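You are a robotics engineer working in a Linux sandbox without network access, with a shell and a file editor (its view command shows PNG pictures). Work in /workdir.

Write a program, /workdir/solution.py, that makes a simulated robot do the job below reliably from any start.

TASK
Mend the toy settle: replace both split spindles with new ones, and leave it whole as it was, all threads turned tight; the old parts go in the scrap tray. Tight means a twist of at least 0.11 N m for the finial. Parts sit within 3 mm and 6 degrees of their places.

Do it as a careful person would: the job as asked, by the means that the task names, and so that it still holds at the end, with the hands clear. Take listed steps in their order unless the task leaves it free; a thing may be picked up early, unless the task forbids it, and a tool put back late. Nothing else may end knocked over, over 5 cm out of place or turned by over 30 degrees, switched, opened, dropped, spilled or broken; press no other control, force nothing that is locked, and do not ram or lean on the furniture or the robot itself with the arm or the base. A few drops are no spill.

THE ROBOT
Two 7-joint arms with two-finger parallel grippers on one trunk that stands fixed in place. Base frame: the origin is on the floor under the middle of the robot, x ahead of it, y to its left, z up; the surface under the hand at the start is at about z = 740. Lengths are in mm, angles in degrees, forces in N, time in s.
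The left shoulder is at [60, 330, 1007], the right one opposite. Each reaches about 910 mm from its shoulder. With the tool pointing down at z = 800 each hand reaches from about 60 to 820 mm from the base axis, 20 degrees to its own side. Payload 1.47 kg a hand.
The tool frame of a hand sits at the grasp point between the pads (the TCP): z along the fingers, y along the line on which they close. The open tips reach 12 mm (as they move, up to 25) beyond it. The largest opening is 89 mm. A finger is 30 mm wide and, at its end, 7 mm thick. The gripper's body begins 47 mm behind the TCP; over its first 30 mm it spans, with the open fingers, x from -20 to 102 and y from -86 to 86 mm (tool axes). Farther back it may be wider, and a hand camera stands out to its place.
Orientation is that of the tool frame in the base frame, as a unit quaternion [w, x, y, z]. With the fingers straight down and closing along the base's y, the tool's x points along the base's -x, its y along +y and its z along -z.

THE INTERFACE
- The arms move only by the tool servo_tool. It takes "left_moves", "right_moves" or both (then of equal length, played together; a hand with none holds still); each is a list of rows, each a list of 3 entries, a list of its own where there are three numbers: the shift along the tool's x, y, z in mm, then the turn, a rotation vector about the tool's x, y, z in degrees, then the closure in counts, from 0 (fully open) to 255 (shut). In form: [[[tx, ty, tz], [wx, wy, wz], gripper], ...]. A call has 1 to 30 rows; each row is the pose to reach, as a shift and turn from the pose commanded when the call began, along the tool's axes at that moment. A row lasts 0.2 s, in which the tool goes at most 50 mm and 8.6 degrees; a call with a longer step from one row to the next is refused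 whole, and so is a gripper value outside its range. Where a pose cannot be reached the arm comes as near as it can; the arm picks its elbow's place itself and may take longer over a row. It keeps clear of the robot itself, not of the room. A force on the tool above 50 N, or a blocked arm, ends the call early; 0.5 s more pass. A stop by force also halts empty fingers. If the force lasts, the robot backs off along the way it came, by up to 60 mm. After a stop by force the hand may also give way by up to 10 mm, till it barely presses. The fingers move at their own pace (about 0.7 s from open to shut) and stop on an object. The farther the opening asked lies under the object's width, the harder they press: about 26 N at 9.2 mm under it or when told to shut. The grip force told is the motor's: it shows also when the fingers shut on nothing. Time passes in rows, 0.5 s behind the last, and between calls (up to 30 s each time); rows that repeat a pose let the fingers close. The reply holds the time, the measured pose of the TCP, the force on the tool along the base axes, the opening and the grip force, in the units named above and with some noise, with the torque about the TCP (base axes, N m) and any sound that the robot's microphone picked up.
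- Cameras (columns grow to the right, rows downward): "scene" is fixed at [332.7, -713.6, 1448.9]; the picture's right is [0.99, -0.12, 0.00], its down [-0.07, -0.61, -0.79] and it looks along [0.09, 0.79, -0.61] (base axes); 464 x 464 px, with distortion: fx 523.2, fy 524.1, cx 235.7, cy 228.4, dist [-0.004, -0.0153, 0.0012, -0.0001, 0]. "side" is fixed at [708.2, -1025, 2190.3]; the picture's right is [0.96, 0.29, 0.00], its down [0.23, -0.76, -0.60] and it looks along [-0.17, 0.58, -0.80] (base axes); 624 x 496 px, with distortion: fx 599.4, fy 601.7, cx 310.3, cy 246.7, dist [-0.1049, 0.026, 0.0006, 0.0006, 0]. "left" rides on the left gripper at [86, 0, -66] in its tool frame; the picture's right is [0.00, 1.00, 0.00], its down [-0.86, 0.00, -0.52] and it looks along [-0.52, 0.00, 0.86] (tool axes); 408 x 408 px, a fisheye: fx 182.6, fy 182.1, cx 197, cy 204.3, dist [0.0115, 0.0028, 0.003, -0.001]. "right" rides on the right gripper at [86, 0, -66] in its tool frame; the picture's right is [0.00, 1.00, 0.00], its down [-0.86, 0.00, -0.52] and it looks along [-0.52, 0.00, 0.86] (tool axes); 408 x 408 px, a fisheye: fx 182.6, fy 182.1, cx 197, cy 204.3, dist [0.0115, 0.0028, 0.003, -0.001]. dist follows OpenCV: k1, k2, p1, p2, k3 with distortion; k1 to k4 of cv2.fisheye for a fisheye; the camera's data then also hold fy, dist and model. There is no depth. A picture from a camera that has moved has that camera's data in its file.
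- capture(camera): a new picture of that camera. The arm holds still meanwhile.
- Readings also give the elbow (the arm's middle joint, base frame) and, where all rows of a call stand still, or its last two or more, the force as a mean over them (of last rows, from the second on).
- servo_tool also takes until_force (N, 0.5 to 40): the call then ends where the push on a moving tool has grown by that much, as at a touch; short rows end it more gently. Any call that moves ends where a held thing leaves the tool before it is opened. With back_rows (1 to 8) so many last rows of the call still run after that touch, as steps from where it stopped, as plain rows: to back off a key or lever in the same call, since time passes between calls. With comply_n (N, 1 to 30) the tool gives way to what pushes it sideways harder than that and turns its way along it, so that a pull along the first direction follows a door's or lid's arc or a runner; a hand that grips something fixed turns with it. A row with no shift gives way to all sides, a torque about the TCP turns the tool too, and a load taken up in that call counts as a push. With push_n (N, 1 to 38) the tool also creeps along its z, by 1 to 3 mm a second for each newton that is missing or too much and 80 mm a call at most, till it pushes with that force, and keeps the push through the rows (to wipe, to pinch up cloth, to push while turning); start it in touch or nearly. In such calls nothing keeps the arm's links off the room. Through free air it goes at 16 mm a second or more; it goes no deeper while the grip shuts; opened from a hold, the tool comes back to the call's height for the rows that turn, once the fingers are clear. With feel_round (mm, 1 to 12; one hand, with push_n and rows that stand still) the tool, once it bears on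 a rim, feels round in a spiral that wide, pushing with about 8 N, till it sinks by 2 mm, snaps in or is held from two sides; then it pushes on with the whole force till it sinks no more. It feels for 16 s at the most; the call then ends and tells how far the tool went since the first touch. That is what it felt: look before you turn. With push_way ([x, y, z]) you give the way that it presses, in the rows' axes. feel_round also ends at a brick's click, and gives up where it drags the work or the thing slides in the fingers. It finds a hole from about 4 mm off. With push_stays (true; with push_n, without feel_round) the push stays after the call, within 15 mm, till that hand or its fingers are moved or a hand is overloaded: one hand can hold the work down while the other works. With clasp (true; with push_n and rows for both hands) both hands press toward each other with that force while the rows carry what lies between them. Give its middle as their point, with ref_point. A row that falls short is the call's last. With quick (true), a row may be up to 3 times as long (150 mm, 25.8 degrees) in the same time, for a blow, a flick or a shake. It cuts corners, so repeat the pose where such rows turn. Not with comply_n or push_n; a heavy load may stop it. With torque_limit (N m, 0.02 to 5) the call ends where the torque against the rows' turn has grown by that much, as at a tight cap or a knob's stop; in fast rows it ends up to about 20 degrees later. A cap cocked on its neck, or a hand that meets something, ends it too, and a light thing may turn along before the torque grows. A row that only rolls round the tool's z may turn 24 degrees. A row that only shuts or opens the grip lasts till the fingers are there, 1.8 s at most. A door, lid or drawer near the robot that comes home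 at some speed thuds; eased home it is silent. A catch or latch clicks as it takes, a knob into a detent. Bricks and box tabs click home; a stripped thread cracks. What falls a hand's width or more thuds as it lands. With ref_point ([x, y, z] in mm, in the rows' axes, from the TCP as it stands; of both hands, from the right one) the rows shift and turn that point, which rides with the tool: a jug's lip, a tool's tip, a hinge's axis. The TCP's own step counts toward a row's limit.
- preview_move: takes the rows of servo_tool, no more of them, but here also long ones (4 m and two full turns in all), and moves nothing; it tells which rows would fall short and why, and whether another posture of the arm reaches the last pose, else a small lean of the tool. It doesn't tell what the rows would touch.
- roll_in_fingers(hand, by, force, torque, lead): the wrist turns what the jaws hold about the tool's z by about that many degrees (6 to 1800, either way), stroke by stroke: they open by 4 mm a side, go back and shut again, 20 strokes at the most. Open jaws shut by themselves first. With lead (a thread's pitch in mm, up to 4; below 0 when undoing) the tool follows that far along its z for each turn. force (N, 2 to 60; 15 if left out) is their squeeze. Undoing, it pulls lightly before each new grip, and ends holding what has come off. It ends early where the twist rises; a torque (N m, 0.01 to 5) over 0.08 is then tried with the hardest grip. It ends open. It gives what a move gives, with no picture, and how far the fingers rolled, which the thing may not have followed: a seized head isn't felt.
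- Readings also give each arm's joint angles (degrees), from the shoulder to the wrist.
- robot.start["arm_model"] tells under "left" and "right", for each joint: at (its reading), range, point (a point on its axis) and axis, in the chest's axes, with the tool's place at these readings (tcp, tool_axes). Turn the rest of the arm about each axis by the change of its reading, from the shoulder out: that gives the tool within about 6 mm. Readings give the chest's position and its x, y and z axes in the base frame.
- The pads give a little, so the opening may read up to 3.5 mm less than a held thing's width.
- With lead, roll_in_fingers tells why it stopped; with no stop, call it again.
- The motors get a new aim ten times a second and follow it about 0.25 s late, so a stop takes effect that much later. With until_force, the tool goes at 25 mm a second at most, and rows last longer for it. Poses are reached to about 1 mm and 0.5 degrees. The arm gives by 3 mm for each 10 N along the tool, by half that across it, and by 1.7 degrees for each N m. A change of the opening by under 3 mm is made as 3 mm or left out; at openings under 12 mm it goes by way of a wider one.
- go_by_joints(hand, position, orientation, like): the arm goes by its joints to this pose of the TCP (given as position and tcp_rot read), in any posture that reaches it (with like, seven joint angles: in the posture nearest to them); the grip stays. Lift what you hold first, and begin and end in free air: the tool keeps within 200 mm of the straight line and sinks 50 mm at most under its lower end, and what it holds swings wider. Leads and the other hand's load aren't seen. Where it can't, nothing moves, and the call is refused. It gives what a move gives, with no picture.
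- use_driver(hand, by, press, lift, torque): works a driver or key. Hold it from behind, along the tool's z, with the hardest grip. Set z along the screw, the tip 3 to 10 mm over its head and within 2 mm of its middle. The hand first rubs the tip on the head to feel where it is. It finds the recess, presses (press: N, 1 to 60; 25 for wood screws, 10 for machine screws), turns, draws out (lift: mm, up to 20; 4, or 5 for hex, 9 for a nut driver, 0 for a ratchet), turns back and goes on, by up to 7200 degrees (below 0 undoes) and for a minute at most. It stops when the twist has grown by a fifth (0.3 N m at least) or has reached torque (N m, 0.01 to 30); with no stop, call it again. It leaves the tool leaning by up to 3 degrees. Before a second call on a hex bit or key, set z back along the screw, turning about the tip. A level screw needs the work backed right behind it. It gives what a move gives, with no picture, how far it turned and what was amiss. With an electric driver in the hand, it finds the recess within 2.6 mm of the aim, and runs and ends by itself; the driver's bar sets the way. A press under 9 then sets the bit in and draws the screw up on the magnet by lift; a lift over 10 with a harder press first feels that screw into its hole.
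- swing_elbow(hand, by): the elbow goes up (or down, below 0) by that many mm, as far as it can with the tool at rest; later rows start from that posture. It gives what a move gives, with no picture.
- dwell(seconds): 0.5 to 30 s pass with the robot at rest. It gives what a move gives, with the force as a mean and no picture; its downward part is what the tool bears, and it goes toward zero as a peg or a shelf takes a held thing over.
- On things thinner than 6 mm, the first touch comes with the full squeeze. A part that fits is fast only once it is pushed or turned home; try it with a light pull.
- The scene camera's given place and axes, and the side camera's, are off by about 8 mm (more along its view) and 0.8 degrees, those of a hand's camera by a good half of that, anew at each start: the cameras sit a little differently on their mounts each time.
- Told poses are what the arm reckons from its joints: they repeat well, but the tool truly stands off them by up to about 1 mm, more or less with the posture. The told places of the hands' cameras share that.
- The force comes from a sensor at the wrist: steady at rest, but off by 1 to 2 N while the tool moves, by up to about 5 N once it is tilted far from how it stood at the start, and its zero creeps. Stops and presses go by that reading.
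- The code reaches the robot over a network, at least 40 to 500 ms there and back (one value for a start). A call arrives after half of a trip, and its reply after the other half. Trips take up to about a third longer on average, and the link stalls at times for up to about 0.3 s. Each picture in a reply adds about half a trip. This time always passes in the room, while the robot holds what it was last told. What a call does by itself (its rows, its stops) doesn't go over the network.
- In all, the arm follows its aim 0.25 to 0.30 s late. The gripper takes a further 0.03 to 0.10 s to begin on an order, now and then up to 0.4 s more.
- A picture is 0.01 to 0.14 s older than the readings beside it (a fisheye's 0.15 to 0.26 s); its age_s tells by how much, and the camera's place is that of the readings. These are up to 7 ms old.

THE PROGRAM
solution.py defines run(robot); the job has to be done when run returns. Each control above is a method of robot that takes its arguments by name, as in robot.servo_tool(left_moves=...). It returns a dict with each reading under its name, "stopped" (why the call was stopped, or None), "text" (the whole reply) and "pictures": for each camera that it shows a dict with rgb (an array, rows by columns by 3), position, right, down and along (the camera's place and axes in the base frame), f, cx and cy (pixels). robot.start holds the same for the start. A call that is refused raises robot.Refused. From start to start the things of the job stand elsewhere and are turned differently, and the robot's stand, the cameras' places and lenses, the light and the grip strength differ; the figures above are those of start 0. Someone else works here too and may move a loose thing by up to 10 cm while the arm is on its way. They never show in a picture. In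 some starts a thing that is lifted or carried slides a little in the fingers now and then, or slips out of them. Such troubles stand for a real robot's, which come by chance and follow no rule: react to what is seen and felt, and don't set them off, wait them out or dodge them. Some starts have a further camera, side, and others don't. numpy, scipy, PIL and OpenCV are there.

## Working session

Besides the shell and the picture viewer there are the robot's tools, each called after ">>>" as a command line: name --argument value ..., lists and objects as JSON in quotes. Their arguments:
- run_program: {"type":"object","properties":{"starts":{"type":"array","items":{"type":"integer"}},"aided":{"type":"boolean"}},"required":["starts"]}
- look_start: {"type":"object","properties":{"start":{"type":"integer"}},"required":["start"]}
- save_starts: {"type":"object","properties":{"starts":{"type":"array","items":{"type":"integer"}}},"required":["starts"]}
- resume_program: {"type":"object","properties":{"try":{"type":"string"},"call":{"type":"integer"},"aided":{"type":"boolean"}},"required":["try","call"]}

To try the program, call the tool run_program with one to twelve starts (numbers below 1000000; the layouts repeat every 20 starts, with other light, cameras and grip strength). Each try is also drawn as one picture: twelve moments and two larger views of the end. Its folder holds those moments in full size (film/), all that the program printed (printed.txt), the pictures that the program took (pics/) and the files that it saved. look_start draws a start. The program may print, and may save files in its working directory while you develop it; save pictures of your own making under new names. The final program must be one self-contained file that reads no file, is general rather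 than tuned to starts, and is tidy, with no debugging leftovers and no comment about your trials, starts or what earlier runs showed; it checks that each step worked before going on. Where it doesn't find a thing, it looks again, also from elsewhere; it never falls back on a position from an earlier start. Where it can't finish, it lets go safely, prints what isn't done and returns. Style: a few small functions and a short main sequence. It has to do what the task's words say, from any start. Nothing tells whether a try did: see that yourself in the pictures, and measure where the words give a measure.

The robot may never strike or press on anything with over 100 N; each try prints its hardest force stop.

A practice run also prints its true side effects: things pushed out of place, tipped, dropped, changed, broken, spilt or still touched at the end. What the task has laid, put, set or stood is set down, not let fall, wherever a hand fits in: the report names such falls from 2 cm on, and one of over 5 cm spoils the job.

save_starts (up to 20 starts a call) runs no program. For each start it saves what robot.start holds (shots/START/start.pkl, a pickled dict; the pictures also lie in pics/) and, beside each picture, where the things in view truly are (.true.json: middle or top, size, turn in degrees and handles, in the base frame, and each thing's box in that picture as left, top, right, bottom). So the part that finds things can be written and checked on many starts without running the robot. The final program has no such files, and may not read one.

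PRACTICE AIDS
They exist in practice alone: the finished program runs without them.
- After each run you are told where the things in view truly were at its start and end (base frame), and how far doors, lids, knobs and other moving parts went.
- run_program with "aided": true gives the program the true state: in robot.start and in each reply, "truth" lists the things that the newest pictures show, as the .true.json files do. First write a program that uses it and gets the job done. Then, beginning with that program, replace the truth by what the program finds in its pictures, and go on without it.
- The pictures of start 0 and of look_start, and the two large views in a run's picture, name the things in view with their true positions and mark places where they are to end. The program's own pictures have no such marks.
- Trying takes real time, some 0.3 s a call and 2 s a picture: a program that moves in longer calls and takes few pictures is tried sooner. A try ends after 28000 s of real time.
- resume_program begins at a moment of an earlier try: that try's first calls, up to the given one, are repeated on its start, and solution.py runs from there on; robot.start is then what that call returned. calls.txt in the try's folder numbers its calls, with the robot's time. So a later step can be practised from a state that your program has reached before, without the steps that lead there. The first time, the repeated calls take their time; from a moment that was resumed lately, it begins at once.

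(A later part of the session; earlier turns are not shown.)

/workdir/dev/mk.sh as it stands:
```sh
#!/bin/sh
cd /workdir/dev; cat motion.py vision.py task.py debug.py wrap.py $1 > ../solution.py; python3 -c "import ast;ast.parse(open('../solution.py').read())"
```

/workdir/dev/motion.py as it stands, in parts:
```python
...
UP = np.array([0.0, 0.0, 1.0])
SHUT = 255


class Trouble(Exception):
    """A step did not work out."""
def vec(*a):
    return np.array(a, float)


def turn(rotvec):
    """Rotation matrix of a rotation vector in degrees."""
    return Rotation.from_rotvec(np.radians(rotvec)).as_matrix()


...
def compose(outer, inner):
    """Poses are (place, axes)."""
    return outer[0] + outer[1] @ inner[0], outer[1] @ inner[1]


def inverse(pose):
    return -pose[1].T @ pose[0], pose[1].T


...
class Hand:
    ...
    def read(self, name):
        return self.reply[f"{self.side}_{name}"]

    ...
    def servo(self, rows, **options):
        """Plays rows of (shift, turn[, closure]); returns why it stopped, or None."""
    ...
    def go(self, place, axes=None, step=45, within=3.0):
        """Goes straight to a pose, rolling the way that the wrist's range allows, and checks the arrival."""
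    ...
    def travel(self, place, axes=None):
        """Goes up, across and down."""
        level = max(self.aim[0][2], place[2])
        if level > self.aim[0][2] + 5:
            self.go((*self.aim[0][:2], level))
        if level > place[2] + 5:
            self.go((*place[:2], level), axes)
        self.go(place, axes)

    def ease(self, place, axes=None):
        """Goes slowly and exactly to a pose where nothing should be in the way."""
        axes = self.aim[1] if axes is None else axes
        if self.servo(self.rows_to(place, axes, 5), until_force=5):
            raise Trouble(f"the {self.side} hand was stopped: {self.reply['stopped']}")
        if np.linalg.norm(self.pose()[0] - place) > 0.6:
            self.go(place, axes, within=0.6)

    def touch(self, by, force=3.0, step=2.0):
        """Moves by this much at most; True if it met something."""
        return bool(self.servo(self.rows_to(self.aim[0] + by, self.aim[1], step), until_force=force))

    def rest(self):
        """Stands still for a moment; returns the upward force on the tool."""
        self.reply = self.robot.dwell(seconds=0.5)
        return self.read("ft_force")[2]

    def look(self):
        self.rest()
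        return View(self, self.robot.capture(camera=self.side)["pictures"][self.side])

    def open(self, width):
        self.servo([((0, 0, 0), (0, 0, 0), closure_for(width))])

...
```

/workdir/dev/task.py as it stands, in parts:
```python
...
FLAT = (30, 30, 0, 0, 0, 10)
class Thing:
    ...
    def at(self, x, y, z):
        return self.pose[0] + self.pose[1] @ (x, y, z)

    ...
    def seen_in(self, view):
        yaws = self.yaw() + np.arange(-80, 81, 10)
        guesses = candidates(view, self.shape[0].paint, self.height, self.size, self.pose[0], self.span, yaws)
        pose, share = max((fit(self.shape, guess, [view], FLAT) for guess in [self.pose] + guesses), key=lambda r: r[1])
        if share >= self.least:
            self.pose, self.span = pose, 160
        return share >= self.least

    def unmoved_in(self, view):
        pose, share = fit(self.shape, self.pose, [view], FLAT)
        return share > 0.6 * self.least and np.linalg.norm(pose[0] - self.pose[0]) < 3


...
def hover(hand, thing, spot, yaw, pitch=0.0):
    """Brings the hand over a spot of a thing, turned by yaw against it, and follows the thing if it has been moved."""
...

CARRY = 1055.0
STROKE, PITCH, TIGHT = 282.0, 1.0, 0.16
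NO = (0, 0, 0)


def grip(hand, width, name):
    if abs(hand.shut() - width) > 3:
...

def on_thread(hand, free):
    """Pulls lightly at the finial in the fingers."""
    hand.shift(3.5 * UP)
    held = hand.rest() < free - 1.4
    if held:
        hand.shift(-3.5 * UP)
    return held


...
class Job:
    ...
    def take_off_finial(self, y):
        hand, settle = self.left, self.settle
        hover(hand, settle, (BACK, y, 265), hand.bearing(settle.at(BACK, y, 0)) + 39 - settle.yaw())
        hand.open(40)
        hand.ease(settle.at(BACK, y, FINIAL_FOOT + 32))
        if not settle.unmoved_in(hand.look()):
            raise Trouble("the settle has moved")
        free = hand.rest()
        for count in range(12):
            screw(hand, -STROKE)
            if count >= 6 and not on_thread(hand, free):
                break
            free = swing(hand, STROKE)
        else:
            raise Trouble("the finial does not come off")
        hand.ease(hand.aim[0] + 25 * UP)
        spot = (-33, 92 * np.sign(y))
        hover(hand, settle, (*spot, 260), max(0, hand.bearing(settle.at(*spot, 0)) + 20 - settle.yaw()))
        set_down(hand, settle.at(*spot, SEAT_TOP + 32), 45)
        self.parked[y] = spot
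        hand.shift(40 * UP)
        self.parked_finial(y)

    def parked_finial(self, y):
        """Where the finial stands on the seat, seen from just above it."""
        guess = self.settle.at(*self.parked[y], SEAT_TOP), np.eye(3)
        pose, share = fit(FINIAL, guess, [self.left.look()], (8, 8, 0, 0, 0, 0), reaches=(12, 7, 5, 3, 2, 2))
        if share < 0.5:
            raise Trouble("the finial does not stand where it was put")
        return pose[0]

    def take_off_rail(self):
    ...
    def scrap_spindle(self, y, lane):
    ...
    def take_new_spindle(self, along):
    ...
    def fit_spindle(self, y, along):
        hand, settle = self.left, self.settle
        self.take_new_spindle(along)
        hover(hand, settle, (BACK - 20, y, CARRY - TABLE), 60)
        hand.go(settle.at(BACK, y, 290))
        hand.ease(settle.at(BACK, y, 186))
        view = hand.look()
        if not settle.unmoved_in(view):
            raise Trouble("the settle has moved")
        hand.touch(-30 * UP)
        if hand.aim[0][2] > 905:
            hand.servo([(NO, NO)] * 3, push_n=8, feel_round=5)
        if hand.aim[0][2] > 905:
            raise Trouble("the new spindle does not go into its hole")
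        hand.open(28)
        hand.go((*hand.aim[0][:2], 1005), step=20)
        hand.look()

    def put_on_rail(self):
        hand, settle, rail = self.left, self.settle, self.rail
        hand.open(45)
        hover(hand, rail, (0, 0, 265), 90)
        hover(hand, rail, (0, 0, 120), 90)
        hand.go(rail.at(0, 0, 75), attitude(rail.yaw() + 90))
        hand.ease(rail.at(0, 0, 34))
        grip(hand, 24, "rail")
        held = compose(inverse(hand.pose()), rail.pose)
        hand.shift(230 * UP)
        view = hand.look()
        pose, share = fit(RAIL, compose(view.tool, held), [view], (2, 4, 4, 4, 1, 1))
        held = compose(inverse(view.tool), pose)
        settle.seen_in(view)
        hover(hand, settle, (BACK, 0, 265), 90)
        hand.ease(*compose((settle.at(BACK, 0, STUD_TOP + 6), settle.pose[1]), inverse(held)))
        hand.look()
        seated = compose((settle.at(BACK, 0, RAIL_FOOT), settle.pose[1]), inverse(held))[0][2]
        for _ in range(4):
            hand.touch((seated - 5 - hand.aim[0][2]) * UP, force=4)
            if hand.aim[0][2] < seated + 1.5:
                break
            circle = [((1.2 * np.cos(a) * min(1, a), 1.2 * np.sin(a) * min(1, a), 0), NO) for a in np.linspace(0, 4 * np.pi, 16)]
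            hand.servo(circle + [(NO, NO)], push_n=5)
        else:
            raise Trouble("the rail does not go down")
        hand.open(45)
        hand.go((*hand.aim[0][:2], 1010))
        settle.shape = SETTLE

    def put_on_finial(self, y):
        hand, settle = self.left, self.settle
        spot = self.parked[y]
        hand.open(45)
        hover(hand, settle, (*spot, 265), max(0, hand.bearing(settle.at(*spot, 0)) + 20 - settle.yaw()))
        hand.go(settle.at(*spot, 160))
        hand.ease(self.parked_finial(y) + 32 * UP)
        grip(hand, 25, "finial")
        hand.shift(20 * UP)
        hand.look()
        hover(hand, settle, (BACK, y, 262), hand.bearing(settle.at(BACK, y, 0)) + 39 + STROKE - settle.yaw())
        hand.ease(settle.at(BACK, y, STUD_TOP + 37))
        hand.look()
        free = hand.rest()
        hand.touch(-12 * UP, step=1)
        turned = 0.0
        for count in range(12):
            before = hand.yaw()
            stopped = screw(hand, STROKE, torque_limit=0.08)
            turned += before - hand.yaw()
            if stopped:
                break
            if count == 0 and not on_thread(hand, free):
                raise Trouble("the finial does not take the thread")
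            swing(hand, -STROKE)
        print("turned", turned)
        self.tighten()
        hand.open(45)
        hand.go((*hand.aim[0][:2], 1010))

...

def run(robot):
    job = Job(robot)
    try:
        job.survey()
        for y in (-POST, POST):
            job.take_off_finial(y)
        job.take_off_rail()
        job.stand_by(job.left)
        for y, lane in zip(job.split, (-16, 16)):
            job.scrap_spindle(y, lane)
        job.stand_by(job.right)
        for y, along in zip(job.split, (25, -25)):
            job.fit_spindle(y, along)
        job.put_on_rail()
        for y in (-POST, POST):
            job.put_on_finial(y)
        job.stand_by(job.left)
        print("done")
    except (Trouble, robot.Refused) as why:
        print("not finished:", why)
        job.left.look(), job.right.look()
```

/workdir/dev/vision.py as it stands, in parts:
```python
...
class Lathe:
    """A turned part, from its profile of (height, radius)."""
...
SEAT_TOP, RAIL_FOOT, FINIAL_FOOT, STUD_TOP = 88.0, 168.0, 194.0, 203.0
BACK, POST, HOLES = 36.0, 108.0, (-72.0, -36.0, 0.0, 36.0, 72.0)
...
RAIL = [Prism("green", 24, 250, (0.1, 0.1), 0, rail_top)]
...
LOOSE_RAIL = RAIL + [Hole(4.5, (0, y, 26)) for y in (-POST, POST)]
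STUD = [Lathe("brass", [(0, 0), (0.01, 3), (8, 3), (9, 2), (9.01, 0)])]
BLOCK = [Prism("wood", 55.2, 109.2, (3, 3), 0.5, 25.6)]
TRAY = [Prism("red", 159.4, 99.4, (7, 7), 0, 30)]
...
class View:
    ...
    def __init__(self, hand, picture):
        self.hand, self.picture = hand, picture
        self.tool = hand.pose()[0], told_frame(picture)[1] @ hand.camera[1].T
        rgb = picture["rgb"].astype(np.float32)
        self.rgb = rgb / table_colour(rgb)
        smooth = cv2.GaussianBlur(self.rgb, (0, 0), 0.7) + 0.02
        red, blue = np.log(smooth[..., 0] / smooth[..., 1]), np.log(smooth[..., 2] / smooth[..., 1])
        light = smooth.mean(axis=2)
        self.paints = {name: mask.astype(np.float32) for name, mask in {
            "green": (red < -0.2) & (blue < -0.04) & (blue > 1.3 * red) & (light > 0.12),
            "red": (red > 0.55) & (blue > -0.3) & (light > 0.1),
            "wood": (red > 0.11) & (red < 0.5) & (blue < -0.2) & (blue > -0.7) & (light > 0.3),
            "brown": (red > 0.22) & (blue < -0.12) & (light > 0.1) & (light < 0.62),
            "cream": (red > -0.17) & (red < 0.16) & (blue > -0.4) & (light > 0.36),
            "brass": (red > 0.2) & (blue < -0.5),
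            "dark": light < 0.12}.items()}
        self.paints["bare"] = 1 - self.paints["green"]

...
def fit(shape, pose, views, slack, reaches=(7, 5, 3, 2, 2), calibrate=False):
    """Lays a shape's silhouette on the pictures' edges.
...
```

View /workdir/v/a.png

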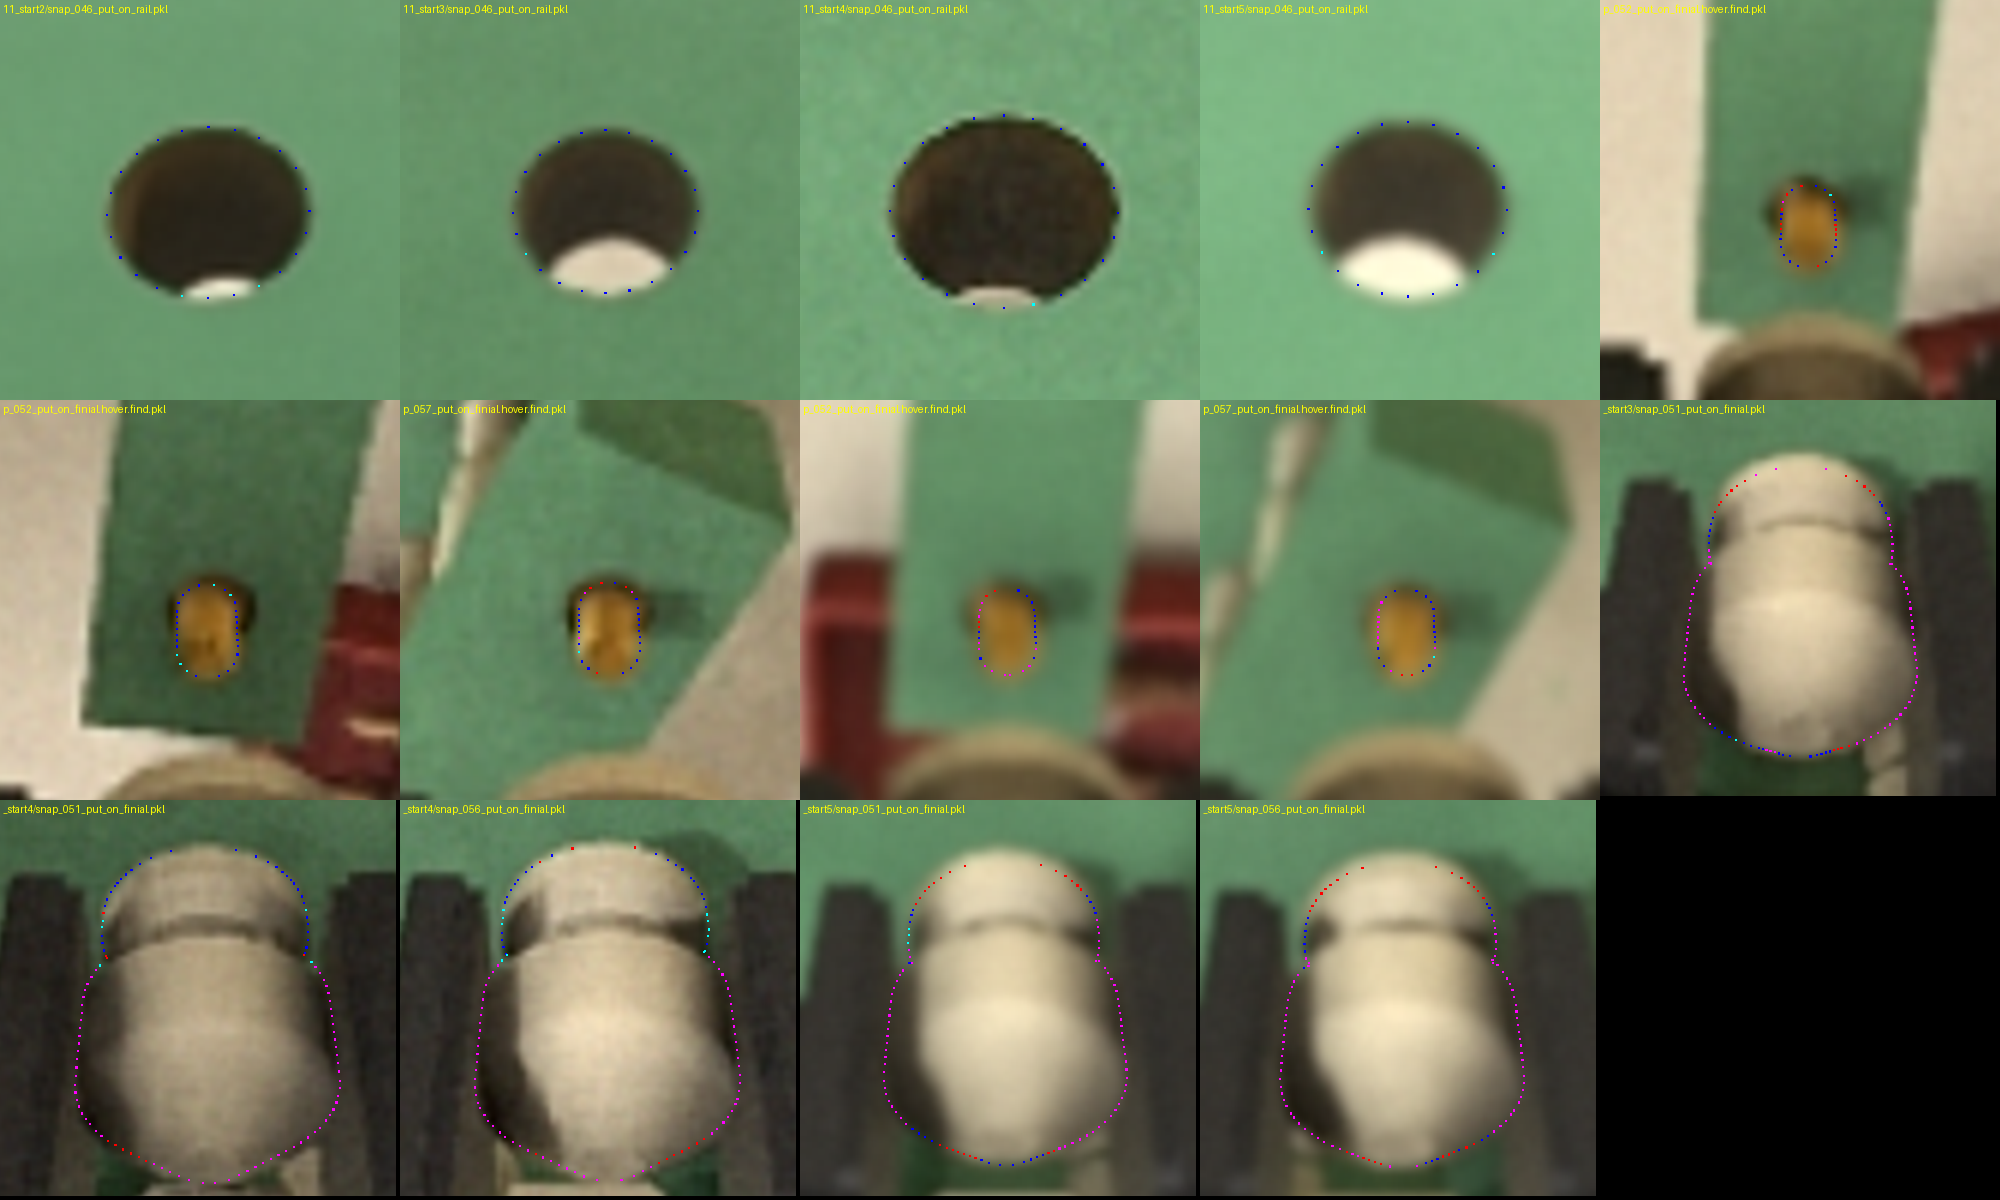

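```bash
cd /workdir/dev; python3 - <<'E'
v=open('vision.py').read()
v=v.replace('''STUD = [Lathe("brass", [(0, 0), (0.01, 3), (8, 3), (9, 2), (9.01, 0)])]\n''','').replace('''            "brass": (red > 0.2) & (blue < -0.5),\n''','')
open('vision.py','w').write(v)
m=open('motion.py').read()
m=m.replace("level = max(self.aim[0][2], place[2])","level = max(min(self.aim[0][2], CARRY), place[2])")
m=m.replace("SHUT = 255\n","NO = (0, 0, 0)\nSHUT = 255\nCARRY = 1055.0\n")
m=m.replace('''        if np.linalg.norm(self.pose()[0] - place) > 0.6:
            self.go(place, axes, within=0.6)
''','''        if np.linalg.norm(self.pose()[0] - place) > 1.3:
            self.go(place, axes)
''').replace("Goes slowly and exactly to","Goes slowly to")
m=m.replace('''    def rest(self):''','''    def press(self, force):
        self.servo([(NO, NO)] * 4, push_n=force)

    def height(self):
        return self.read("position")[2]

    def rest(self):''')
open('motion.py','w').write(m)
t=open('task.py').read()
t=t.replace('CARRY = 1055.0\n','').replace('NO = (0, 0, 0)\n','')
t=t.replace('''    def unmoved_in(self, view):
        pose, share = fit(self.shape, self.pose, [view], FLAT)
        return share > 0.6 * self.least and np.linalg.norm(pose[0] - self.pose[0]) < 3
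''','''    def confirm(self, view):
        """Makes sure from close by that the thing is still where it was seen."""
        pose, share = fit(self.shape, self.pose, [view], FLAT)
        if share < 0.6 * self.least or np.linalg.norm(pose[0] - self.pose[0]) > 3:
            raise Trouble(f"the {self.name} has moved")
        self.pose = pose
''')
import re
t=re.sub(r'if not (\w+)\.unmoved_in\((.*)\):\n\s+raise Trouble\("the \w+ has moved"\)',r'\1.confirm(\2)',t)
t=t.replace('''        hand.ease(settle.at(BACK, y, 186))
        view = hand.look()
        settle.confirm(view)
        hand.touch(-30 * UP)
        if hand.aim[0][2] > 905:
            hand.servo([(NO, NO)] * 3, push_n=8, feel_round=5)
        if hand.aim[0][2] > 905:
''','''        hand.ease(settle.at(BACK, y, 192))
        view = hand.look()
        settle.confirm(view)
        hand.ease(settle.at(BACK, y, 186))
        hand.touch(-30 * UP)
        hand.press(7)
        hand.look()
        if hand.height() > 910:
''')
t=t.replace('''        pose, share = fit(RAIL, compose(view.tool, held), [view], (2, 4, 4, 4, 1, 1))
        held = compose(inverse(view.tool), pose)
        settle.seen_in(view)
        hover(hand, settle, (BACK, 0, 265), 90)
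''','''        pose, share = fit(LOOSE_RAIL, compose(view.tool, held), [view], (2, 5, 6, 5, 1, 1))
        held = compose(inverse(view.tool), pose)
        settle.seen_in(view)
        view = hover(hand, settle, (BACK, 0, 265), 90)
        pose, share = fit(LOOSE_RAIL, compose(view.tool, held), [view], (2, 5, 6, 5, 1, 1), reaches=(12, 7, 5, 3, 2, 2))
        held = compose(inverse(view.tool), pose)
''')
t=t.replace('''            if hand.aim[0][2] < seated + 1.5:''','''            hand.press(6)
            if hand.height() < seated + 3:''')
t=t.replace('''        hand.ease(self.parked_finial(y) + 32 * UP)''','''        hand.ease(self.parked_finial(y) + HOLD * UP)''')
t=t.replace("FINIAL_FOOT + 32","FINIAL_FOOT + HOLD").replace("SEAT_TOP + 32","SEAT_TOP + HOLD").replace("STROKE, PITCH, TIGHT = 282.0, 1.0, 0.16","STROKE, PITCH, TIGHT, HOLD = 282.0, 1.0, 0.16, 29.0")
t=t.replace('''        hand.ease(settle.at(BACK, y, STUD_TOP + 37))
        hand.look()
        free = hand.rest()
        hand.touch(-12 * UP, step=1)
''','''        free = hand.rest()
        find_stud(hand, settle.at(BACK, y, STUD_TOP + HOLD))
''')
t=t.replace('''def on_thread(''','''def find_stud(hand, place):
    """Feels for the stud with the finial's bore, in rings round the place where it was seen."""
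    hand.ease(place + 14 * UP + 4.5 * hand.aim[1][:, 1])
    if not hand.touch(-20 * UP, step=1):
        raise Trouble("the stud was not felt")
    top = hand.height()
    rings = [(0, 0)] + [(1.8, a) for a in range(0, 360, 60)] + [(3.4, a) for a in range(0, 360, 30)]
    for radius, angle in rings:
        hand.go((*hand.aim[0][:2], top + 3))
        hand.go(vec(*place[:2], top + 3) + turn([0, 0, angle]) @ (radius, 0, 0))
        hand.touch(-9 * UP, step=1)
        if hand.height() > top - 2.2:
            hand.press(7)
        if hand.height() < top - 2.2:
            return
    raise Trouble("the finial does not go onto the stud")


def on_thread(''')
t=t.replace('''def run(robot):''','''def attempt(step, *arguments):
    for last in (False, False, True):
        try:
            return step(*arguments)
        except Trouble as why:
            if last or "has moved" not in str(why):
                raise


def run(robot):''')
t=t.replace("job.take_off_finial(y)","attempt(job.take_off_finial, y)").replace("job.take_off_rail()","attempt(job.take_off_rail)").replace("job.scrap_spindle(y, lane)","attempt(job.scrap_spindle, y, lane)").replace("self.take_new_spindle(along)\n","attempt(self.take_new_spindle, along)\n")
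t=t.replace('''        job.left.look(), job.right.look()''','''        job.left.look(), job.right.look()
        robot.capture(camera="scene")''')
open('task.py','w').write(t)
E
./mk.sh; grep -n "confirm" task.py | head -20
```

```text
29:    def confirm(self, view):
179:        settle.confirm(hand.look())
209:        settle.confirm(hand.look())
226:        settle.confirm(hand.look())
233:        tray.confirm(hand.look())
249:        block.confirm(hand.look())
261:        settle.confirm(view)
```

>>> run_program --starts '[6,7,8,9,10,11,12,13,14,15,16,17]' --aided true

```text
start 6: the program ran to its end; ended at 442 s after 311 calls; force stops 0; side effects: ws rail is still touched; picture: runs/015_start6/film.png
truly, at the start (base frame, mm): toy settle seat middle [410.0, 90.0, 841.0], turned -90.0 degrees; cream spindle middle [446.0, 162.0, 867.0], turned -90.0 degrees; cream spindle middle [497.0, 344.0, 805.0], turned -88.0 degrees; cream spindle middle [446.0, 90.0, 867.0], turned -90.0 degrees; cream spindle middle [446.0, 54.0, 867.0], turned -90.0 degrees; cream spindle middle [498.0, 294.0, 805.0], turned -88.0 degrees; crest rail middle [446.0, 90.0, 928.0], turned -90.0 degrees; finial middle [446.0, 198.0, 950.0], turned -90.0 degrees; finial middle [446.0, -18.0, 950.0], turned -90.0 degrees; split spindle middle [446.0, 126.0, 867.0], turned -90.0 degrees; split spindle middle [446.0, 18.0, 867.0], turned -90.0 degrees; scrap top [532.0, -157.0, 745.0], turned -77.0 degrees
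truly, at the end (base frame, mm): toy settle seat middle [411.0, 95.0, 841.0], turned -89.0 degrees; cream spindle middle [445.0, 168.0, 867.0], turned -88.0 degrees; cream spindle middle [449.0, 24.0, 867.0], turned 61.0 degrees; cream spindle middle [447.0, 96.0, 867.0], turned -88.0 degrees; cream spindle middle [448.0, 60.0, 867.0], turned -86.0 degrees; cream spindle middle [446.0, 132.0, 867.0], turned 61.0 degrees; crest rail middle [506.0, -103.0, 1093.0], turned -93.0 degrees; finial middle [376.0, 186.0, 844.0], turned 66.0 degrees; finial middle [381.0, 4.0, 844.0], turned 88.0 degrees; split spindle middle [522.0, -137.0, 753.0], turned -77.0 degrees; split spindle middle [532.0, -175.0, 753.0], turned -78.0 degrees; scrap top [532.0, -157.0, 745.0], turned -77.0 degrees; stubby wax brush middle [315.0, -250.0, 783.0], turned -90.0 degrees; brown wax pot middle [355.0, -310.0, 766.0], turned -90.0 degrees; white wax pot middle [355.0, -390.0, 766.0], turned -90.0 degrees; scrap tray middle [532.0, -157.0, 755.0], turned -77.0 degrees
   (trouble t=439.4 call 306: the settle does not stay in one place in put_on_rail.hover)
not finished: the settle does not stay in one place
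t 441.9 calls 311 real 604

start 7: the program ran to its end; ended at 654 s after 401 calls; force stops 0; side effects: none; picture: runs/015_start7/film.png
truly, at the start (base frame, mm): toy settle seat middle [460.0, 40.0, 841.0], turned -90.0 degrees; cream spindle middle [496.0, 112.0, 867.0], turned -90.0 degrees; cream spindle middle [540.0, 295.0, 805.0], turned -90.0 degrees; cream spindle middle [496.0, 40.0, 867.0], turned -90.0 degrees; cream spindle middle [496.0, 4.0, 867.0], turned -90.0 degrees; cream spindle middle [540.0, 245.0, 805.0], turned -90.0 degrees; crest rail middle [496.0, 40.0, 928.0], turned -90.0 degrees; finial middle [496.0, 148.0, 950.0], turned -90.0 degrees; finial middle [496.0, -68.0, 950.0], turned -90.0 degrees; split spindle middle [496.0, 76.0, 867.0], turned -90.0 degrees; split spindle middle [496.0, -32.0, 867.0], turned -90.0 degrees; scrap top [558.0, -253.0, 745.0], turned -97.0 degrees
truly, at the end (base frame, mm): toy settle seat middle [460.0, 40.0, 841.0], turned -90.0 degrees; cream spindle middle [496.0, 112.0, 867.0], turned -90.0 degrees; cream spindle middle [497.0, -32.0, 867.0], turned 60.0 degrees; cream spindle middle [496.0, 40.0, 867.0], turned -90.0 degrees; cream spindle middle [496.0, 4.0, 867.0], turned -90.0 degrees; cream spindle middle [497.0, 76.0, 867.0], turned 44.0 degrees; crest rail middle [496.0, 40.0, 928.0], turned -90.0 degrees; finial middle [496.0, 148.0, 950.0], turned -10.0 degrees; finial middle [497.0, -68.0, 950.0], turned -12.0 degrees; split spindle middle [556.0, -236.0, 753.0], turned -96.0 degrees; split spindle middle [552.0, -268.0, 753.0], turned -96.0 degrees; scrap top [558.0, -253.0, 745.0], turned -97.0 degrees; stubby wax brush middle [365.0, -300.0,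 783.0], turned -90.0 degrees; brown wax pot middle [405.0, -360.0, 766.0], turned -90.0 degrees; spindle block middle [540.0, 270.0, 753.0], turned -90.0 degrees; scrap tray middle [558.0, -253.0, 755.0], turned -97.0 degrees
turned 2166.766415236798
turned 2170.499526720915
done
t 654.2 calls 401 real 954

start 8: the program ran to its end; ended at 285 s after 184 calls; force stops 0; side effects: none; picture: runs/015_start8/film.png
truly, at the start (base frame, mm): toy settle seat middle [510.0, 40.0, 841.0], turned -90.0 degrees; cream spindle middle [546.0, 112.0, 867.0], turned -90.0 degrees; cream spindle middle [590.0, 295.0, 805.0], turned -90.0 degrees; cream spindle middle [546.0, 40.0, 867.0], turned -90.0 degrees; cream spindle middle [546.0, 4.0, 867.0], turned -90.0 degrees; cream spindle middle [590.0, 245.0, 805.0], turned -90.0 degrees; crest rail middle [546.0, 40.0, 928.0], turned -90.0 degrees; finial middle [546.0, 148.0, 950.0], turned -90.0 degrees; finial middle [546.0, -68.0, 950.0], turned -90.0 degrees; split spindle middle [546.0, 76.0, 867.0], turned -90.0 degrees; split spindle middle [546.0, -32.0, 867.0], turned -90.0 degrees; scrap top [674.0, -229.0, 745.0], turned -103.0 degrees; stubby wax brush middle [415.0, -300.0, 783.0], turned -90.0 degrees
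truly, at the end (base frame, mm): toy settle seat middle [510.0, 42.0, 841.0], turned -90.0 degrees; cream spindle middle [546.0, 114.0, 867.0], turned -90.0 degrees; cream spindle middle [590.0, 295.0, 805.0], turned -90.0 degrees; cream spindle middle [546.0, 42.0, 867.0], turned -89.0 degrees; cream spindle middle [546.0, 6.0, 867.0], turned -88.0 degrees; cream spindle middle [590.0, 245.0, 805.0], turned -90.0 degrees; crest rail middle [376.0, 40.0, 760.0], turned -90.0 degrees; finial middle [478.0, 134.0, 844.0], turned 66.0 degrees; finial middle [479.0, -50.0, 844.0], turned 85.0 degrees; split spindle middle [546.0, 78.0, 867.0], turned -90.0 degrees; split spindle middle [667.0, -248.0, 753.0], turned -103.0 degrees; scrap top [674.0, -229.0, 745.0], turned -103.0 degrees; spindle block middle [590.0, 270.0, 753.0], turned -90.0 degrees; wooden clothes peg middle [675.0, 358.0, 748.0], turned -88.0 degrees; wooden clothes peg middle [675.0, 405.0, 748.0], turned -93.0 degrees; folded teal t-shirt middle [461.0, 485.0, 771.0], turned -89.0 degrees
   (trouble t=282.7 call 179: the right hand did not reach [ 501.   78. 1010.] in hover.travel.go)
not finished: the right hand did not reach [ 501.   78. 1010.]
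t 285.0 calls 184 real 421

start 9: the program ran to its end; ended at 418 s after 303 calls; force stops 0; side effects: ws rail is still touched; picture: runs/015_start9/film.png
truly, at the start (base frame, mm): toy settle seat middle [410.0, 40.0, 841.0], turned -90.0 degrees; cream spindle middle [446.0, 112.0, 867.0], turned -90.0 degrees; cream spindle middle [490.0, 295.0, 805.0], turned -90.0 degrees; cream spindle middle [446.0, 40.0, 867.0], turned -90.0 degrees; cream spindle middle [446.0, 4.0, 867.0], turned -90.0 degrees; cream spindle middle [490.0, 245.0, 805.0], turned -90.0 degrees; crest rail middle [446.0, 40.0, 928.0], turned -90.0 degrees; finial middle [446.0, 148.0, 950.0], turned -90.0 degrees; finial middle [446.0, -68.0, 950.0], turned -90.0 degrees; split spindle middle [446.0, 76.0, 867.0], turned -90.0 degrees; split spindle middle [446.0, -32.0, 867.0], turned -90.0 degrees; scrap top [515.0, -221.0, 745.0], turned -94.0 degrees; stubby wax brush middle [315.0, -300.0, 783.0], turned -90.0 degrees; spindle block middle [490.0, 270.0, 753.0], turned -90.0 degrees
truly, at the end (base frame, mm): toy settle seat middle [410.0, 37.0, 841.0], turned -90.0 degrees; cream spindle middle [445.0, 109.0, 867.0], turned -90.0 degrees; cream spindle middle [446.0, -35.0, 867.0], turned 61.0 degrees; cream spindle middle [446.0, 37.0, 867.0], turned -90.0 degrees; cream spindle middle [446.0, 1.0, 867.0], turned -89.0 degrees; cream spindle middle [446.0, 72.0, 867.0], turned 78.0 degrees; crest rail middle [475.0, -35.0, 989.0], turned -93.0 degrees; finial middle [378.0, 127.0, 844.0], turned 72.0 degrees; finial middle [378.0, -56.0, 844.0], turned 91.0 degrees; split spindle middle [513.0, -204.0, 753.0], turned -94.0 degrees; split spindle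 middle [509.0, -235.0, 752.0], turned -94.0 degrees; scrap top [515.0, -221.0, 745.0], turned -94.0 degrees; stubby wax brush middle [315.0, -300.0, 783.0], turned -90.0 degrees; brown wax pot middle [355.0, -360.0, 766.0], turned -90.0 degrees; scrap tray middle [515.0, -221.0, 755.0], turned -94.0 degrees; white wax pot middle [355.0, -440.0, 766.0], turned -90.0 degrees
   (trouble t=415.6 call 298: the settle does not stay in one place in put_on_rail.hover)
not finished: the settle does not stay in one place
t 418.0 calls 303 real 579

start 10: the program ran to its end; ended at 452 s after 288 calls; force stops 0; side effects: none; picture: runs/015_start10/film.png
truly, at the start (base frame, mm): toy settle seat middle [410.0, 40.0, 841.0], turned -90.0 degrees; cream spindle middle [446.0, 112.0, 867.0], turned -90.0 degrees; cream spindle middle [490.0, 295.0, 805.0], turned -90.0 degrees; cream spindle middle [446.0, 40.0, 867.0], turned -90.0 degrees; cream spindle middle [446.0, 4.0, 867.0], turned -90.0 degrees; cream spindle middle [490.0, 245.0, 805.0], turned -90.0 degrees; crest rail middle [446.0, 40.0, 928.0], turned -90.0 degrees; finial middle [446.0, 148.0, 950.0], turned -90.0 degrees; finial middle [446.0, -68.0, 950.0], turned -90.0 degrees; split spindle middle [446.0, 76.0, 867.0], turned -90.0 degrees; split spindle middle [446.0, -32.0, 867.0], turned -90.0 degrees; scrap top [498.0, -206.0, 745.0], turned -94.0 degrees; stubby wax brush middle [315.0, -300.0, 783.0], turned -90.0 degrees
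truly, at the end (base frame, mm): toy settle seat middle [411.0, 41.0, 841.0], turned -90.0 degrees; cream spindle middle [447.0, 113.0, 867.0], turned -90.0 degrees; cream spindle middle [448.0, -30.0, 867.0], turned 43.0 degrees; cream spindle middle [447.0, 41.0, 867.0], turned -90.0 degrees; cream spindle middle [447.0, 5.0, 867.0], turned -90.0 degrees; cream spindle middle [447.0, 78.0, 867.0], turned 60.0 degrees; crest rail middle [335.0, 53.0, 760.0], turned -95.0 degrees; finial middle [379.0, 132.0, 844.0], turned 76.0 degrees; finial middle [378.0, -50.0, 844.0], turned 91.0 degrees; split spindle middle [496.0, -189.0, 753.0], turned -94.0 degrees; split spindle middle [493.0, -222.0, 753.0], turned -94.0 degrees; scrap top [498.0, -206.0, 745.0], turned -94.0 degrees; stubby wax brush middle [315.0, -300.0, 783.0], turned -90.0 degrees; brown wax pot middle [355.0, -360.0, 766.0], turned -90.0 degrees; spindle block middle [490.0, 270.0, 753.0], turned -90.0 degrees; scrap tray middle [498.0, -206.0, 755.0], turned -94.0 degrees
   (trouble t=448.8 call 283: the fingers did not close on the rail in put_on_rail.grip)
not finished: the fingers did not close on the rail
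t 451.4 calls 288 real 608

start 11: the program ran to its end; ended at 791 s after 398 calls; force stops 0; side effects: none; picture: runs/015_start11/film.png
truly, at the start (base frame, mm): toy settle seat middle [410.0, 140.0, 841.0], turned -90.0 degrees; cream spindle middle [446.0, 212.0, 867.0], turned -90.0 degrees; cream spindle middle [502.0, 401.0, 805.0], turned -96.0 degrees; cream spindle middle [446.0, 140.0, 867.0], turned -90.0 degrees; cream spindle middle [446.0, 104.0, 867.0], turned -90.0 degrees; cream spindle middle [497.0, 351.0, 805.0], turned -96.0 degrees; crest rail middle [446.0, 140.0, 928.0], turned -90.0 degrees; finial middle [446.0, 248.0, 950.0], turned -90.0 degrees; finial middle [446.0, 32.0, 950.0], turned -90.0 degrees; split spindle middle [446.0, 176.0, 867.0], turned -90.0 degrees; split spindle middle [446.0, 68.0, 867.0], turned -90.0 degrees; scrap top [565.0, -113.0, 745.0], turned -89.0 degrees
truly, at the end (base frame, mm): toy settle seat middle [412.0, 139.0, 841.0], turned -90.0 degrees; cream spindle middle [448.0, 211.0, 867.0], turned -90.0 degrees; cream spindle middle [448.0, 67.0, 867.0], turned 59.0 degrees; cream spindle middle [448.0, 139.0, 867.0], turned -90.0 degrees; cream spindle middle [448.0, 103.0, 867.0], turned -90.0 degrees; cream spindle middle [448.0, 175.0, 867.0], turned 59.0 degrees; crest rail middle [447.0, 139.0, 928.0], turned -90.0 degrees; finial middle [448.0, 247.0, 950.0], turned -9.0 degrees; finial middle [447.0, 31.0, 950.0], turned -13.0 degrees; split spindle middle [561.0, -94.0, 753.0], turned -88.0 degrees; split spindle middle [563.0, -128.0, 753.0], turned -89.0 degrees; scrap top [565.0, -113.0, 745.0], turned -89.0 degrees; stubby wax brush middle [315.0,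 -200.0, 783.0], turned -90.0 degrees; brown wax pot middle [355.0, -260.0, 766.0], turned -90.0 degrees; spindle block middle [500.0, 376.0, 753.0], turned -96.0 degrees; wooden clothes peg middle [575.0, 458.0, 748.0], turned -88.0 degrees
turned 2167.3028786161885
turned 2166.4685769806147
done
t 790.7 calls 398 real 1072

start 12: the program ran to its end; ended at 724 s after 402 calls; force stops 0; side effects: none; picture: runs/015_start12/film.png
truly, at the start (base frame, mm): toy settle seat middle [410.0, 40.0, 841.0], turned -90.0 degrees; cream spindle middle [446.0, 112.0, 867.0], turned -90.0 degrees; cream spindle middle [509.0, 296.0, 805.0], turned -95.0 degrees; cream spindle middle [446.0, 40.0, 867.0], turned -90.0 degrees; cream spindle middle [446.0, 4.0, 867.0], turned -90.0 degrees; cream spindle middle [505.0, 247.0, 805.0], turned -95.0 degrees; crest rail middle [446.0, 40.0, 928.0], turned -90.0 degrees; finial middle [446.0, 148.0, 950.0], turned -90.0 degrees; finial middle [446.0, -68.0, 950.0], turned -90.0 degrees; split spindle middle [446.0, 76.0, 867.0], turned -90.0 degrees; split spindle middle [446.0, -32.0, 867.0], turned -90.0 degrees; scrap top [519.0, -217.0, 745.0], turned -68.0 degrees; stubby wax brush middle [315.0, -300.0, 783.0], turned -90.0 degrees; spindle block middle [507.0, 272.0, 753.0], turned -95.0 degrees; brown wax pot middle [355.0, -360.0, 766.0], turned -90.0 degrees; scrap tray middle [519.0, -217.0, 755.0], turned -68.0 degrees
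truly, at the end (base frame, mm): toy settle seat middle [411.0, 42.0, 841.0], turned -90.0 degrees; cream spindle middle [447.0, 113.0, 867.0], turned -90.0 degrees; cream spindle middle [446.0, -31.0, 867.0], turned 59.0 degrees; cream spindle middle [447.0, 41.0, 867.0], turned -90.0 degrees; cream spindle middle [446.0, 5.0, 867.0], turned -90.0 degrees; cream spindle middle [447.0, 77.0, 867.0], turned 59.0 degrees; crest rail middle [447.0, 42.0, 928.0], turned -90.0 degrees; finial middle [448.0, 149.0, 950.0], turned -16.0 degrees; finial middle [446.0, -67.0, 950.0], turned -13.0 degrees; split spindle middle [509.0, -202.0, 753.0], turned -68.0 degrees; split spindle middle [522.0, -233.0, 753.0], turned -67.0 degrees; scrap top [519.0, -217.0, 745.0], turned -68.0 degrees; stubby wax brush middle [315.0, -300.0, 783.0], turned -90.0 degrees; brown wax pot middle [355.0, -360.0, 766.0], turned -90.0 degrees; spindle block middle [507.0, 272.0, 753.0], turned -95.0 degrees; wooden clothes peg middle [575.0, 358.0, 748.0], turned -88.0 degrees
turned 2170.2605586601826
turned 2165.6499771512235
done
t 723.6 calls 402 real 1013

start 13: the program ran to its end; ended at 647 s after 403 calls; force stops 0; side effects: none; picture: runs/015_start13/film.png
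truly, at the start (base frame, mm): toy settle seat middle [410.0, 140.0, 841.0], turned -90.0 degrees; cream spindle middle [446.0, 212.0, 867.0], turned -90.0 degrees; cream spindle middle [530.0, 383.0, 805.0], turned -85.0 degrees; cream spindle middle [446.0, 140.0, 867.0], turned -90.0 degrees; cream spindle middle [446.0, 104.0, 867.0], turned -90.0 degrees; cream spindle middle [535.0, 334.0, 805.0], turned -85.0 degrees; crest rail middle [446.0, 140.0, 928.0], turned -90.0 degrees; finial middle [446.0, 248.0, 950.0], turned -90.0 degrees; finial middle [446.0, 32.0, 950.0], turned -90.0 degrees; split spindle middle [446.0, 176.0, 867.0], turned -90.0 degrees; split spindle middle [446.0, 68.0, 867.0], turned -90.0 degrees; scrap top [563.0, -140.0, 745.0], turned -101.0 degrees; stubby wax brush middle [315.0, -200.0, 783.0], turned -90.0 degrees; brown wax pot middle [355.0, -260.0, 766.0], turned -90.0 degrees; scrap tray middle [563.0, -140.0, 755.0], turned -101.0 degrees; wax pot lid middle [270.0, -260.0, 746.0], turned -90.0 degrees
truly, at the end (base frame, mm): toy settle seat middle [411.0, 139.0, 841.0], turned -90.0 degrees; cream spindle middle [447.0, 211.0, 867.0], turned -90.0 degrees; cream spindle middle [447.0, 67.0, 867.0], turned 36.0 degrees; cream spindle middle [447.0, 139.0, 867.0], turned -90.0 degrees; cream spindle middle [447.0, 103.0, 867.0], turned -90.0 degrees; cream spindle middle [447.0, 175.0, 867.0], turned 60.0 degrees; crest rail middle [447.0, 139.0, 928.0], turned -90.0 degrees; finial middle [447.0, 247.0, 950.0], turned -13.0 degrees; finial middle [447.0, 31.0, 950.0], turned -14.0 degrees; split spindle middle [563.0, -120.0, 753.0], turned -100.0 degrees; split spindle middle [558.0, -149.0, 753.0], turned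 -100.0 degrees; scrap top [563.0, -140.0, 745.0], turned -101.0 degrees; stubby wax brush middle [315.0, -200.0, 783.0], turned -90.0 degrees; brown wax pot middle [355.0, -260.0, 766.0], turned -90.0 degrees; spindle block middle [532.0, 359.0, 753.0], turned -85.0 degrees; wooden clothes peg middle [575.0, 458.0, 748.0], turned -88.0 degrees
turned 2165.773854827884
turned 2165.292262231015
done
t 647.0 calls 403 real 940

start 14: the program ran to its end; ended at 712 s after 402 calls; force stops 0; side effects: none; picture: runs/015_start14/film.png
truly, at the start (base frame, mm): toy settle seat middle [410.0, 40.0, 841.0], turned -90.0 degrees; cream spindle middle [446.0, 112.0, 867.0], turned -90.0 degrees; cream spindle middle [523.0, 272.0, 805.0], turned -86.0 degrees; cream spindle middle [446.0, 40.0, 867.0], turned -90.0 degrees; cream spindle middle [446.0, 4.0, 867.0], turned -90.0 degrees; cream spindle middle [526.0, 222.0, 805.0], turned -86.0 degrees; crest rail middle [446.0, 40.0, 928.0], turned -90.0 degrees; finial middle [446.0, 148.0, 950.0], turned -90.0 degrees; finial middle [446.0, -68.0, 950.0], turned -90.0 degrees; split spindle middle [446.0, 76.0, 867.0], turned -90.0 degrees; split spindle middle [446.0, -32.0, 867.0], turned -90.0 degrees; scrap top [516.0, -246.0, 745.0], turned -113.0 degrees; spindle block middle [524.0, 247.0, 753.0], turned -86.0 degrees; stubby wax brush middle [315.0, -300.0, 783.0], turned -90.0 degrees
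truly, at the end (base frame, mm): toy settle seat middle [411.0, 39.0, 841.0], turned -91.0 degrees; cream spindle middle [448.0, 110.0, 867.0], turned -91.0 degrees; cream spindle middle [445.0, -34.0, 867.0], turned 58.0 degrees; cream spindle middle [447.0, 38.0, 867.0], turned -91.0 degrees; cream spindle middle [446.0, 2.0, 867.0], turned -91.0 degrees; cream spindle middle [447.0, 74.0, 867.0], turned 36.0 degrees; crest rail middle [446.0, 38.0, 928.0], turned -91.0 degrees; finial middle [449.0, 146.0, 950.0], turned -13.0 degrees; finial middle [444.0, -70.0, 950.0], turned -16.0 degrees; split spindle middle [518.0, -228.0, 753.0], turned -112.0 degrees; split spindle middle [506.0, -262.0, 753.0], turned -112.0 degrees; scrap top [516.0, -246.0, 745.0], turned -113.0 degrees; stubby wax brush middle [315.0, -300.0, 783.0], turned -90.0 degrees; brown wax pot middle [355.0, -360.0, 766.0], turned -90.0 degrees; spindle block middle [524.0, 247.0, 753.0], turned -86.0 degrees; scrap tray middle [516.0, -246.0, 755.0], turned -113.0 degrees
turned 2166.730889497811
turned 2166.8976563626416
done
t 712.0 calls 402 real 980

start 15: the program ran to its end; ended at 449 s after 307 calls; force stops 0; side effects: ws rail is still touched; picture: runs/015_start15/film.png
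truly, at the start (base frame, mm): toy settle seat middle [410.0, 40.0, 841.0], turned -90.0 degrees; cream spindle middle [446.0, 112.0, 867.0], turned -90.0 degrees; cream spindle middle [527.0, 268.0, 805.0], turned -84.0 degrees; cream spindle middle [446.0, 40.0, 867.0], turned -90.0 degrees; cream spindle middle [446.0, 4.0, 867.0], turned -90.0 degrees; cream spindle middle [532.0, 218.0, 805.0], turned -84.0 degrees; crest rail middle [446.0, 40.0, 928.0], turned -90.0 degrees; finial middle [446.0, 148.0, 950.0], turned -90.0 degrees; finial middle [446.0, -68.0, 950.0], turned -90.0 degrees; split spindle middle [446.0, 76.0, 867.0], turned -90.0 degrees; split spindle middle [446.0, -32.0, 867.0], turned -90.0 degrees; scrap top [523.0, -222.0, 745.0], turned -65.0 degrees; stubby wax brush middle [315.0, -300.0, 783.0], turned -90.0 degrees; spindle block middle [529.0, 243.0, 753.0], turned -84.0 degrees; brown wax pot middle [355.0, -360.0, 766.0], turned -90.0 degrees
truly, at the end (base frame, mm): toy settle seat middle [411.0, 38.0, 841.0], turned -90.0 degrees; cream spindle middle [447.0, 110.0, 867.0], turned -90.0 degrees; cream spindle middle [447.0, -34.0, 867.0], turned 61.0 degrees; cream spindle middle [447.0, 38.0, 867.0], turned -90.0 degrees; cream spindle middle [447.0, 2.0, 867.0], turned -90.0 degrees; cream spindle middle [447.0, 74.0, 867.0], turned 45.0 degrees; crest rail middle [492.0, 26.0, 1091.0], turned -94.0 degrees; finial middle [380.0, 130.0, 844.0], turned 70.0 degrees; finial middle [379.0, -54.0, 844.0], turned 91.0 degrees; split spindle middle [514.0, -209.0, 753.0], turned -65.0 degrees; split spindle middle [525.0, -237.0, 753.0], turned -65.0 degrees; scrap top [523.0, -222.0, 745.0], turned -65.0 degrees; stubby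 wax brush middle [315.0, -300.0, 783.0], turned -90.0 degrees; brown wax pot middle [355.0, -360.0, 766.0], turned -90.0 degrees; white wax pot middle [355.0, -440.0, 766.0], turned -90.0 degrees; scrap tray middle [523.0, -222.0, 755.0], turned -65.0 degrees
   (trouble t=445.6 call 302: the settle does not stay in one place in put_on_rail.hover)
not finished: the settle does not stay in one place
t 448.5 calls 307 real 612

start 16: the program ran to its end; ended at 723 s after 408 calls; force stops 0; side effects: none; picture: runs/015_start16/film.png
truly, at the start (base frame, mm): toy settle seat middle [410.0, 40.0, 841.0], turned -90.0 degrees; cream spindle middle [446.0, 112.0, 867.0], turned -90.0 degrees; cream spindle middle [523.0, 293.0, 805.0], turned -89.0 degrees; cream spindle middle [446.0, 40.0, 867.0], turned -90.0 degrees; cream spindle middle [446.0, 4.0, 867.0], turned -90.0 degrees; cream spindle middle [523.0, 243.0, 805.0], turned -89.0 degrees; crest rail middle [446.0, 40.0, 928.0], turned -90.0 degrees; finial middle [446.0, 148.0, 950.0], turned -90.0 degrees; finial middle [446.0, -68.0, 950.0], turned -90.0 degrees; split spindle middle [446.0, 76.0, 867.0], turned -90.0 degrees; split spindle middle [446.0, -32.0, 867.0], turned -90.0 degrees; scrap top [549.0, -211.0, 745.0], turned -78.0 degrees; spindle block middle [523.0, 268.0, 753.0], turned -89.0 degrees; stubby wax brush middle [315.0, -300.0, 783.0], turned -90.0 degrees; wooden clothes peg middle [575.0, 358.0, 748.0], turned -88.0 degrees; folded teal t-shirt middle [361.0, 485.0, 771.0], turned -89.0 degrees
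truly, at the end (base frame, mm): toy settle seat middle [410.0, 41.0, 841.0], turned -91.0 degrees; cream spindle middle [447.0, 112.0, 867.0], turned -90.0 degrees; cream spindle middle [445.0, -32.0, 867.0], turned 59.0 degrees; cream spindle middle [446.0, 41.0, 867.0], turned -90.0 degrees; cream spindle middle [446.0, 5.0, 867.0], turned -90.0 degrees; cream spindle middle [446.0, 77.0, 867.0], turned 59.0 degrees; crest rail middle [446.0, 41.0, 928.0], turned -91.0 degrees; finial middle [447.0, 148.0, 950.0], turned -10.0 degrees; finial middle [445.0, -68.0, 950.0], turned -14.0 degrees; split spindle middle [541.0, -195.0, 753.0], turned -78.0 degrees; split spindle middle [548.0, -225.0, 753.0], turned -78.0 degrees; scrap top [549.0, -211.0, 745.0], turned -78.0 degrees; stubby wax brush middle [315.0, -300.0, 783.0], turned -90.0 degrees; brown wax pot middle [355.0, -360.0, 766.0], turned -90.0 degrees; spindle block middle [523.0, 268.0, 753.0], turned -90.0 degrees; wooden clothes peg middle [575.0, 358.0, 748.0], turned -88.0 degrees
turned 2164.8452625214263
turned 2162.7538539348457
done
t 722.6 calls 408 real 1010

start 17: the program ran to its end; ended at 747 s after 409 calls; force stops 0; side effects: none; picture: runs/015_start17/film.png
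truly, at the start (base frame, mm): toy settle seat middle [460.0, 140.0, 841.0], turned -90.0 degrees; cream spindle middle [496.0, 212.0, 867.0], turned -90.0 degrees; cream spindle middle [540.0, 395.0, 805.0], turned -90.0 degrees; cream spindle middle [496.0, 140.0, 867.0], turned -90.0 degrees; cream spindle middle [496.0, 104.0, 867.0], turned -90.0 degrees; cream spindle middle [540.0, 345.0, 805.0], turned -90.0 degrees; crest rail middle [496.0, 140.0, 928.0], turned -90.0 degrees; finial middle [496.0, 248.0, 950.0], turned -90.0 degrees; finial middle [496.0, 32.0, 950.0], turned -90.0 degrees; split spindle middle [496.0, 176.0, 867.0], turned -90.0 degrees; split spindle middle [496.0, 68.0, 867.0], turned -90.0 degrees; scrap top [606.0, -134.0, 745.0], turned -55.0 degrees; stubby wax brush middle [365.0, -200.0, 783.0], turned -90.0 degrees; brown wax pot middle [405.0, -260.0, 766.0], turned -90.0 degrees; wax pot lid middle [320.0, -260.0, 746.0], turned -90.0 degrees; white wax pot middle [405.0, -340.0, 766.0], turned -90.0 degrees
truly, at the end (base frame, mm): toy settle seat middle [460.0, 141.0, 841.0], turned -90.0 degrees; cream spindle middle [496.0, 212.0, 867.0], turned -90.0 degrees; cream spindle middle [496.0, 69.0, 867.0], turned 37.0 degrees; cream spindle middle [496.0, 141.0, 867.0], turned -90.0 degrees; cream spindle middle [496.0, 105.0, 867.0], turned -90.0 degrees; cream spindle middle [496.0, 177.0, 867.0], turned 59.0 degrees; crest rail middle [496.0, 141.0, 928.0], turned -90.0 degrees; finial middle [496.0, 249.0, 950.0], turned -9.0 degrees; finial middle [496.0, 33.0, 950.0], turned -10.0 degrees; split spindle middle [592.0, -121.0, 753.0], turned -55.0 degrees; split spindle middle [611.0, -148.0, 753.0], turned -55.0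 degrees; scrap top [606.0, -134.0, 745.0], turned -55.0 degrees; stubby wax brush middle [365.0, -200.0, 783.0], turned -90.0 degrees; brown wax pot middle [405.0, -260.0, 766.0], turned -90.0 degrees; spindle block middle [540.0, 370.0, 753.0], turned -90.0 degrees; white wax pot middle [405.0, -340.0, 766.0], turned -90.0 degrees
turned 2166.6599795779293
turned 2169.471148537476
done
t 747.2 calls 409 real 1016
```

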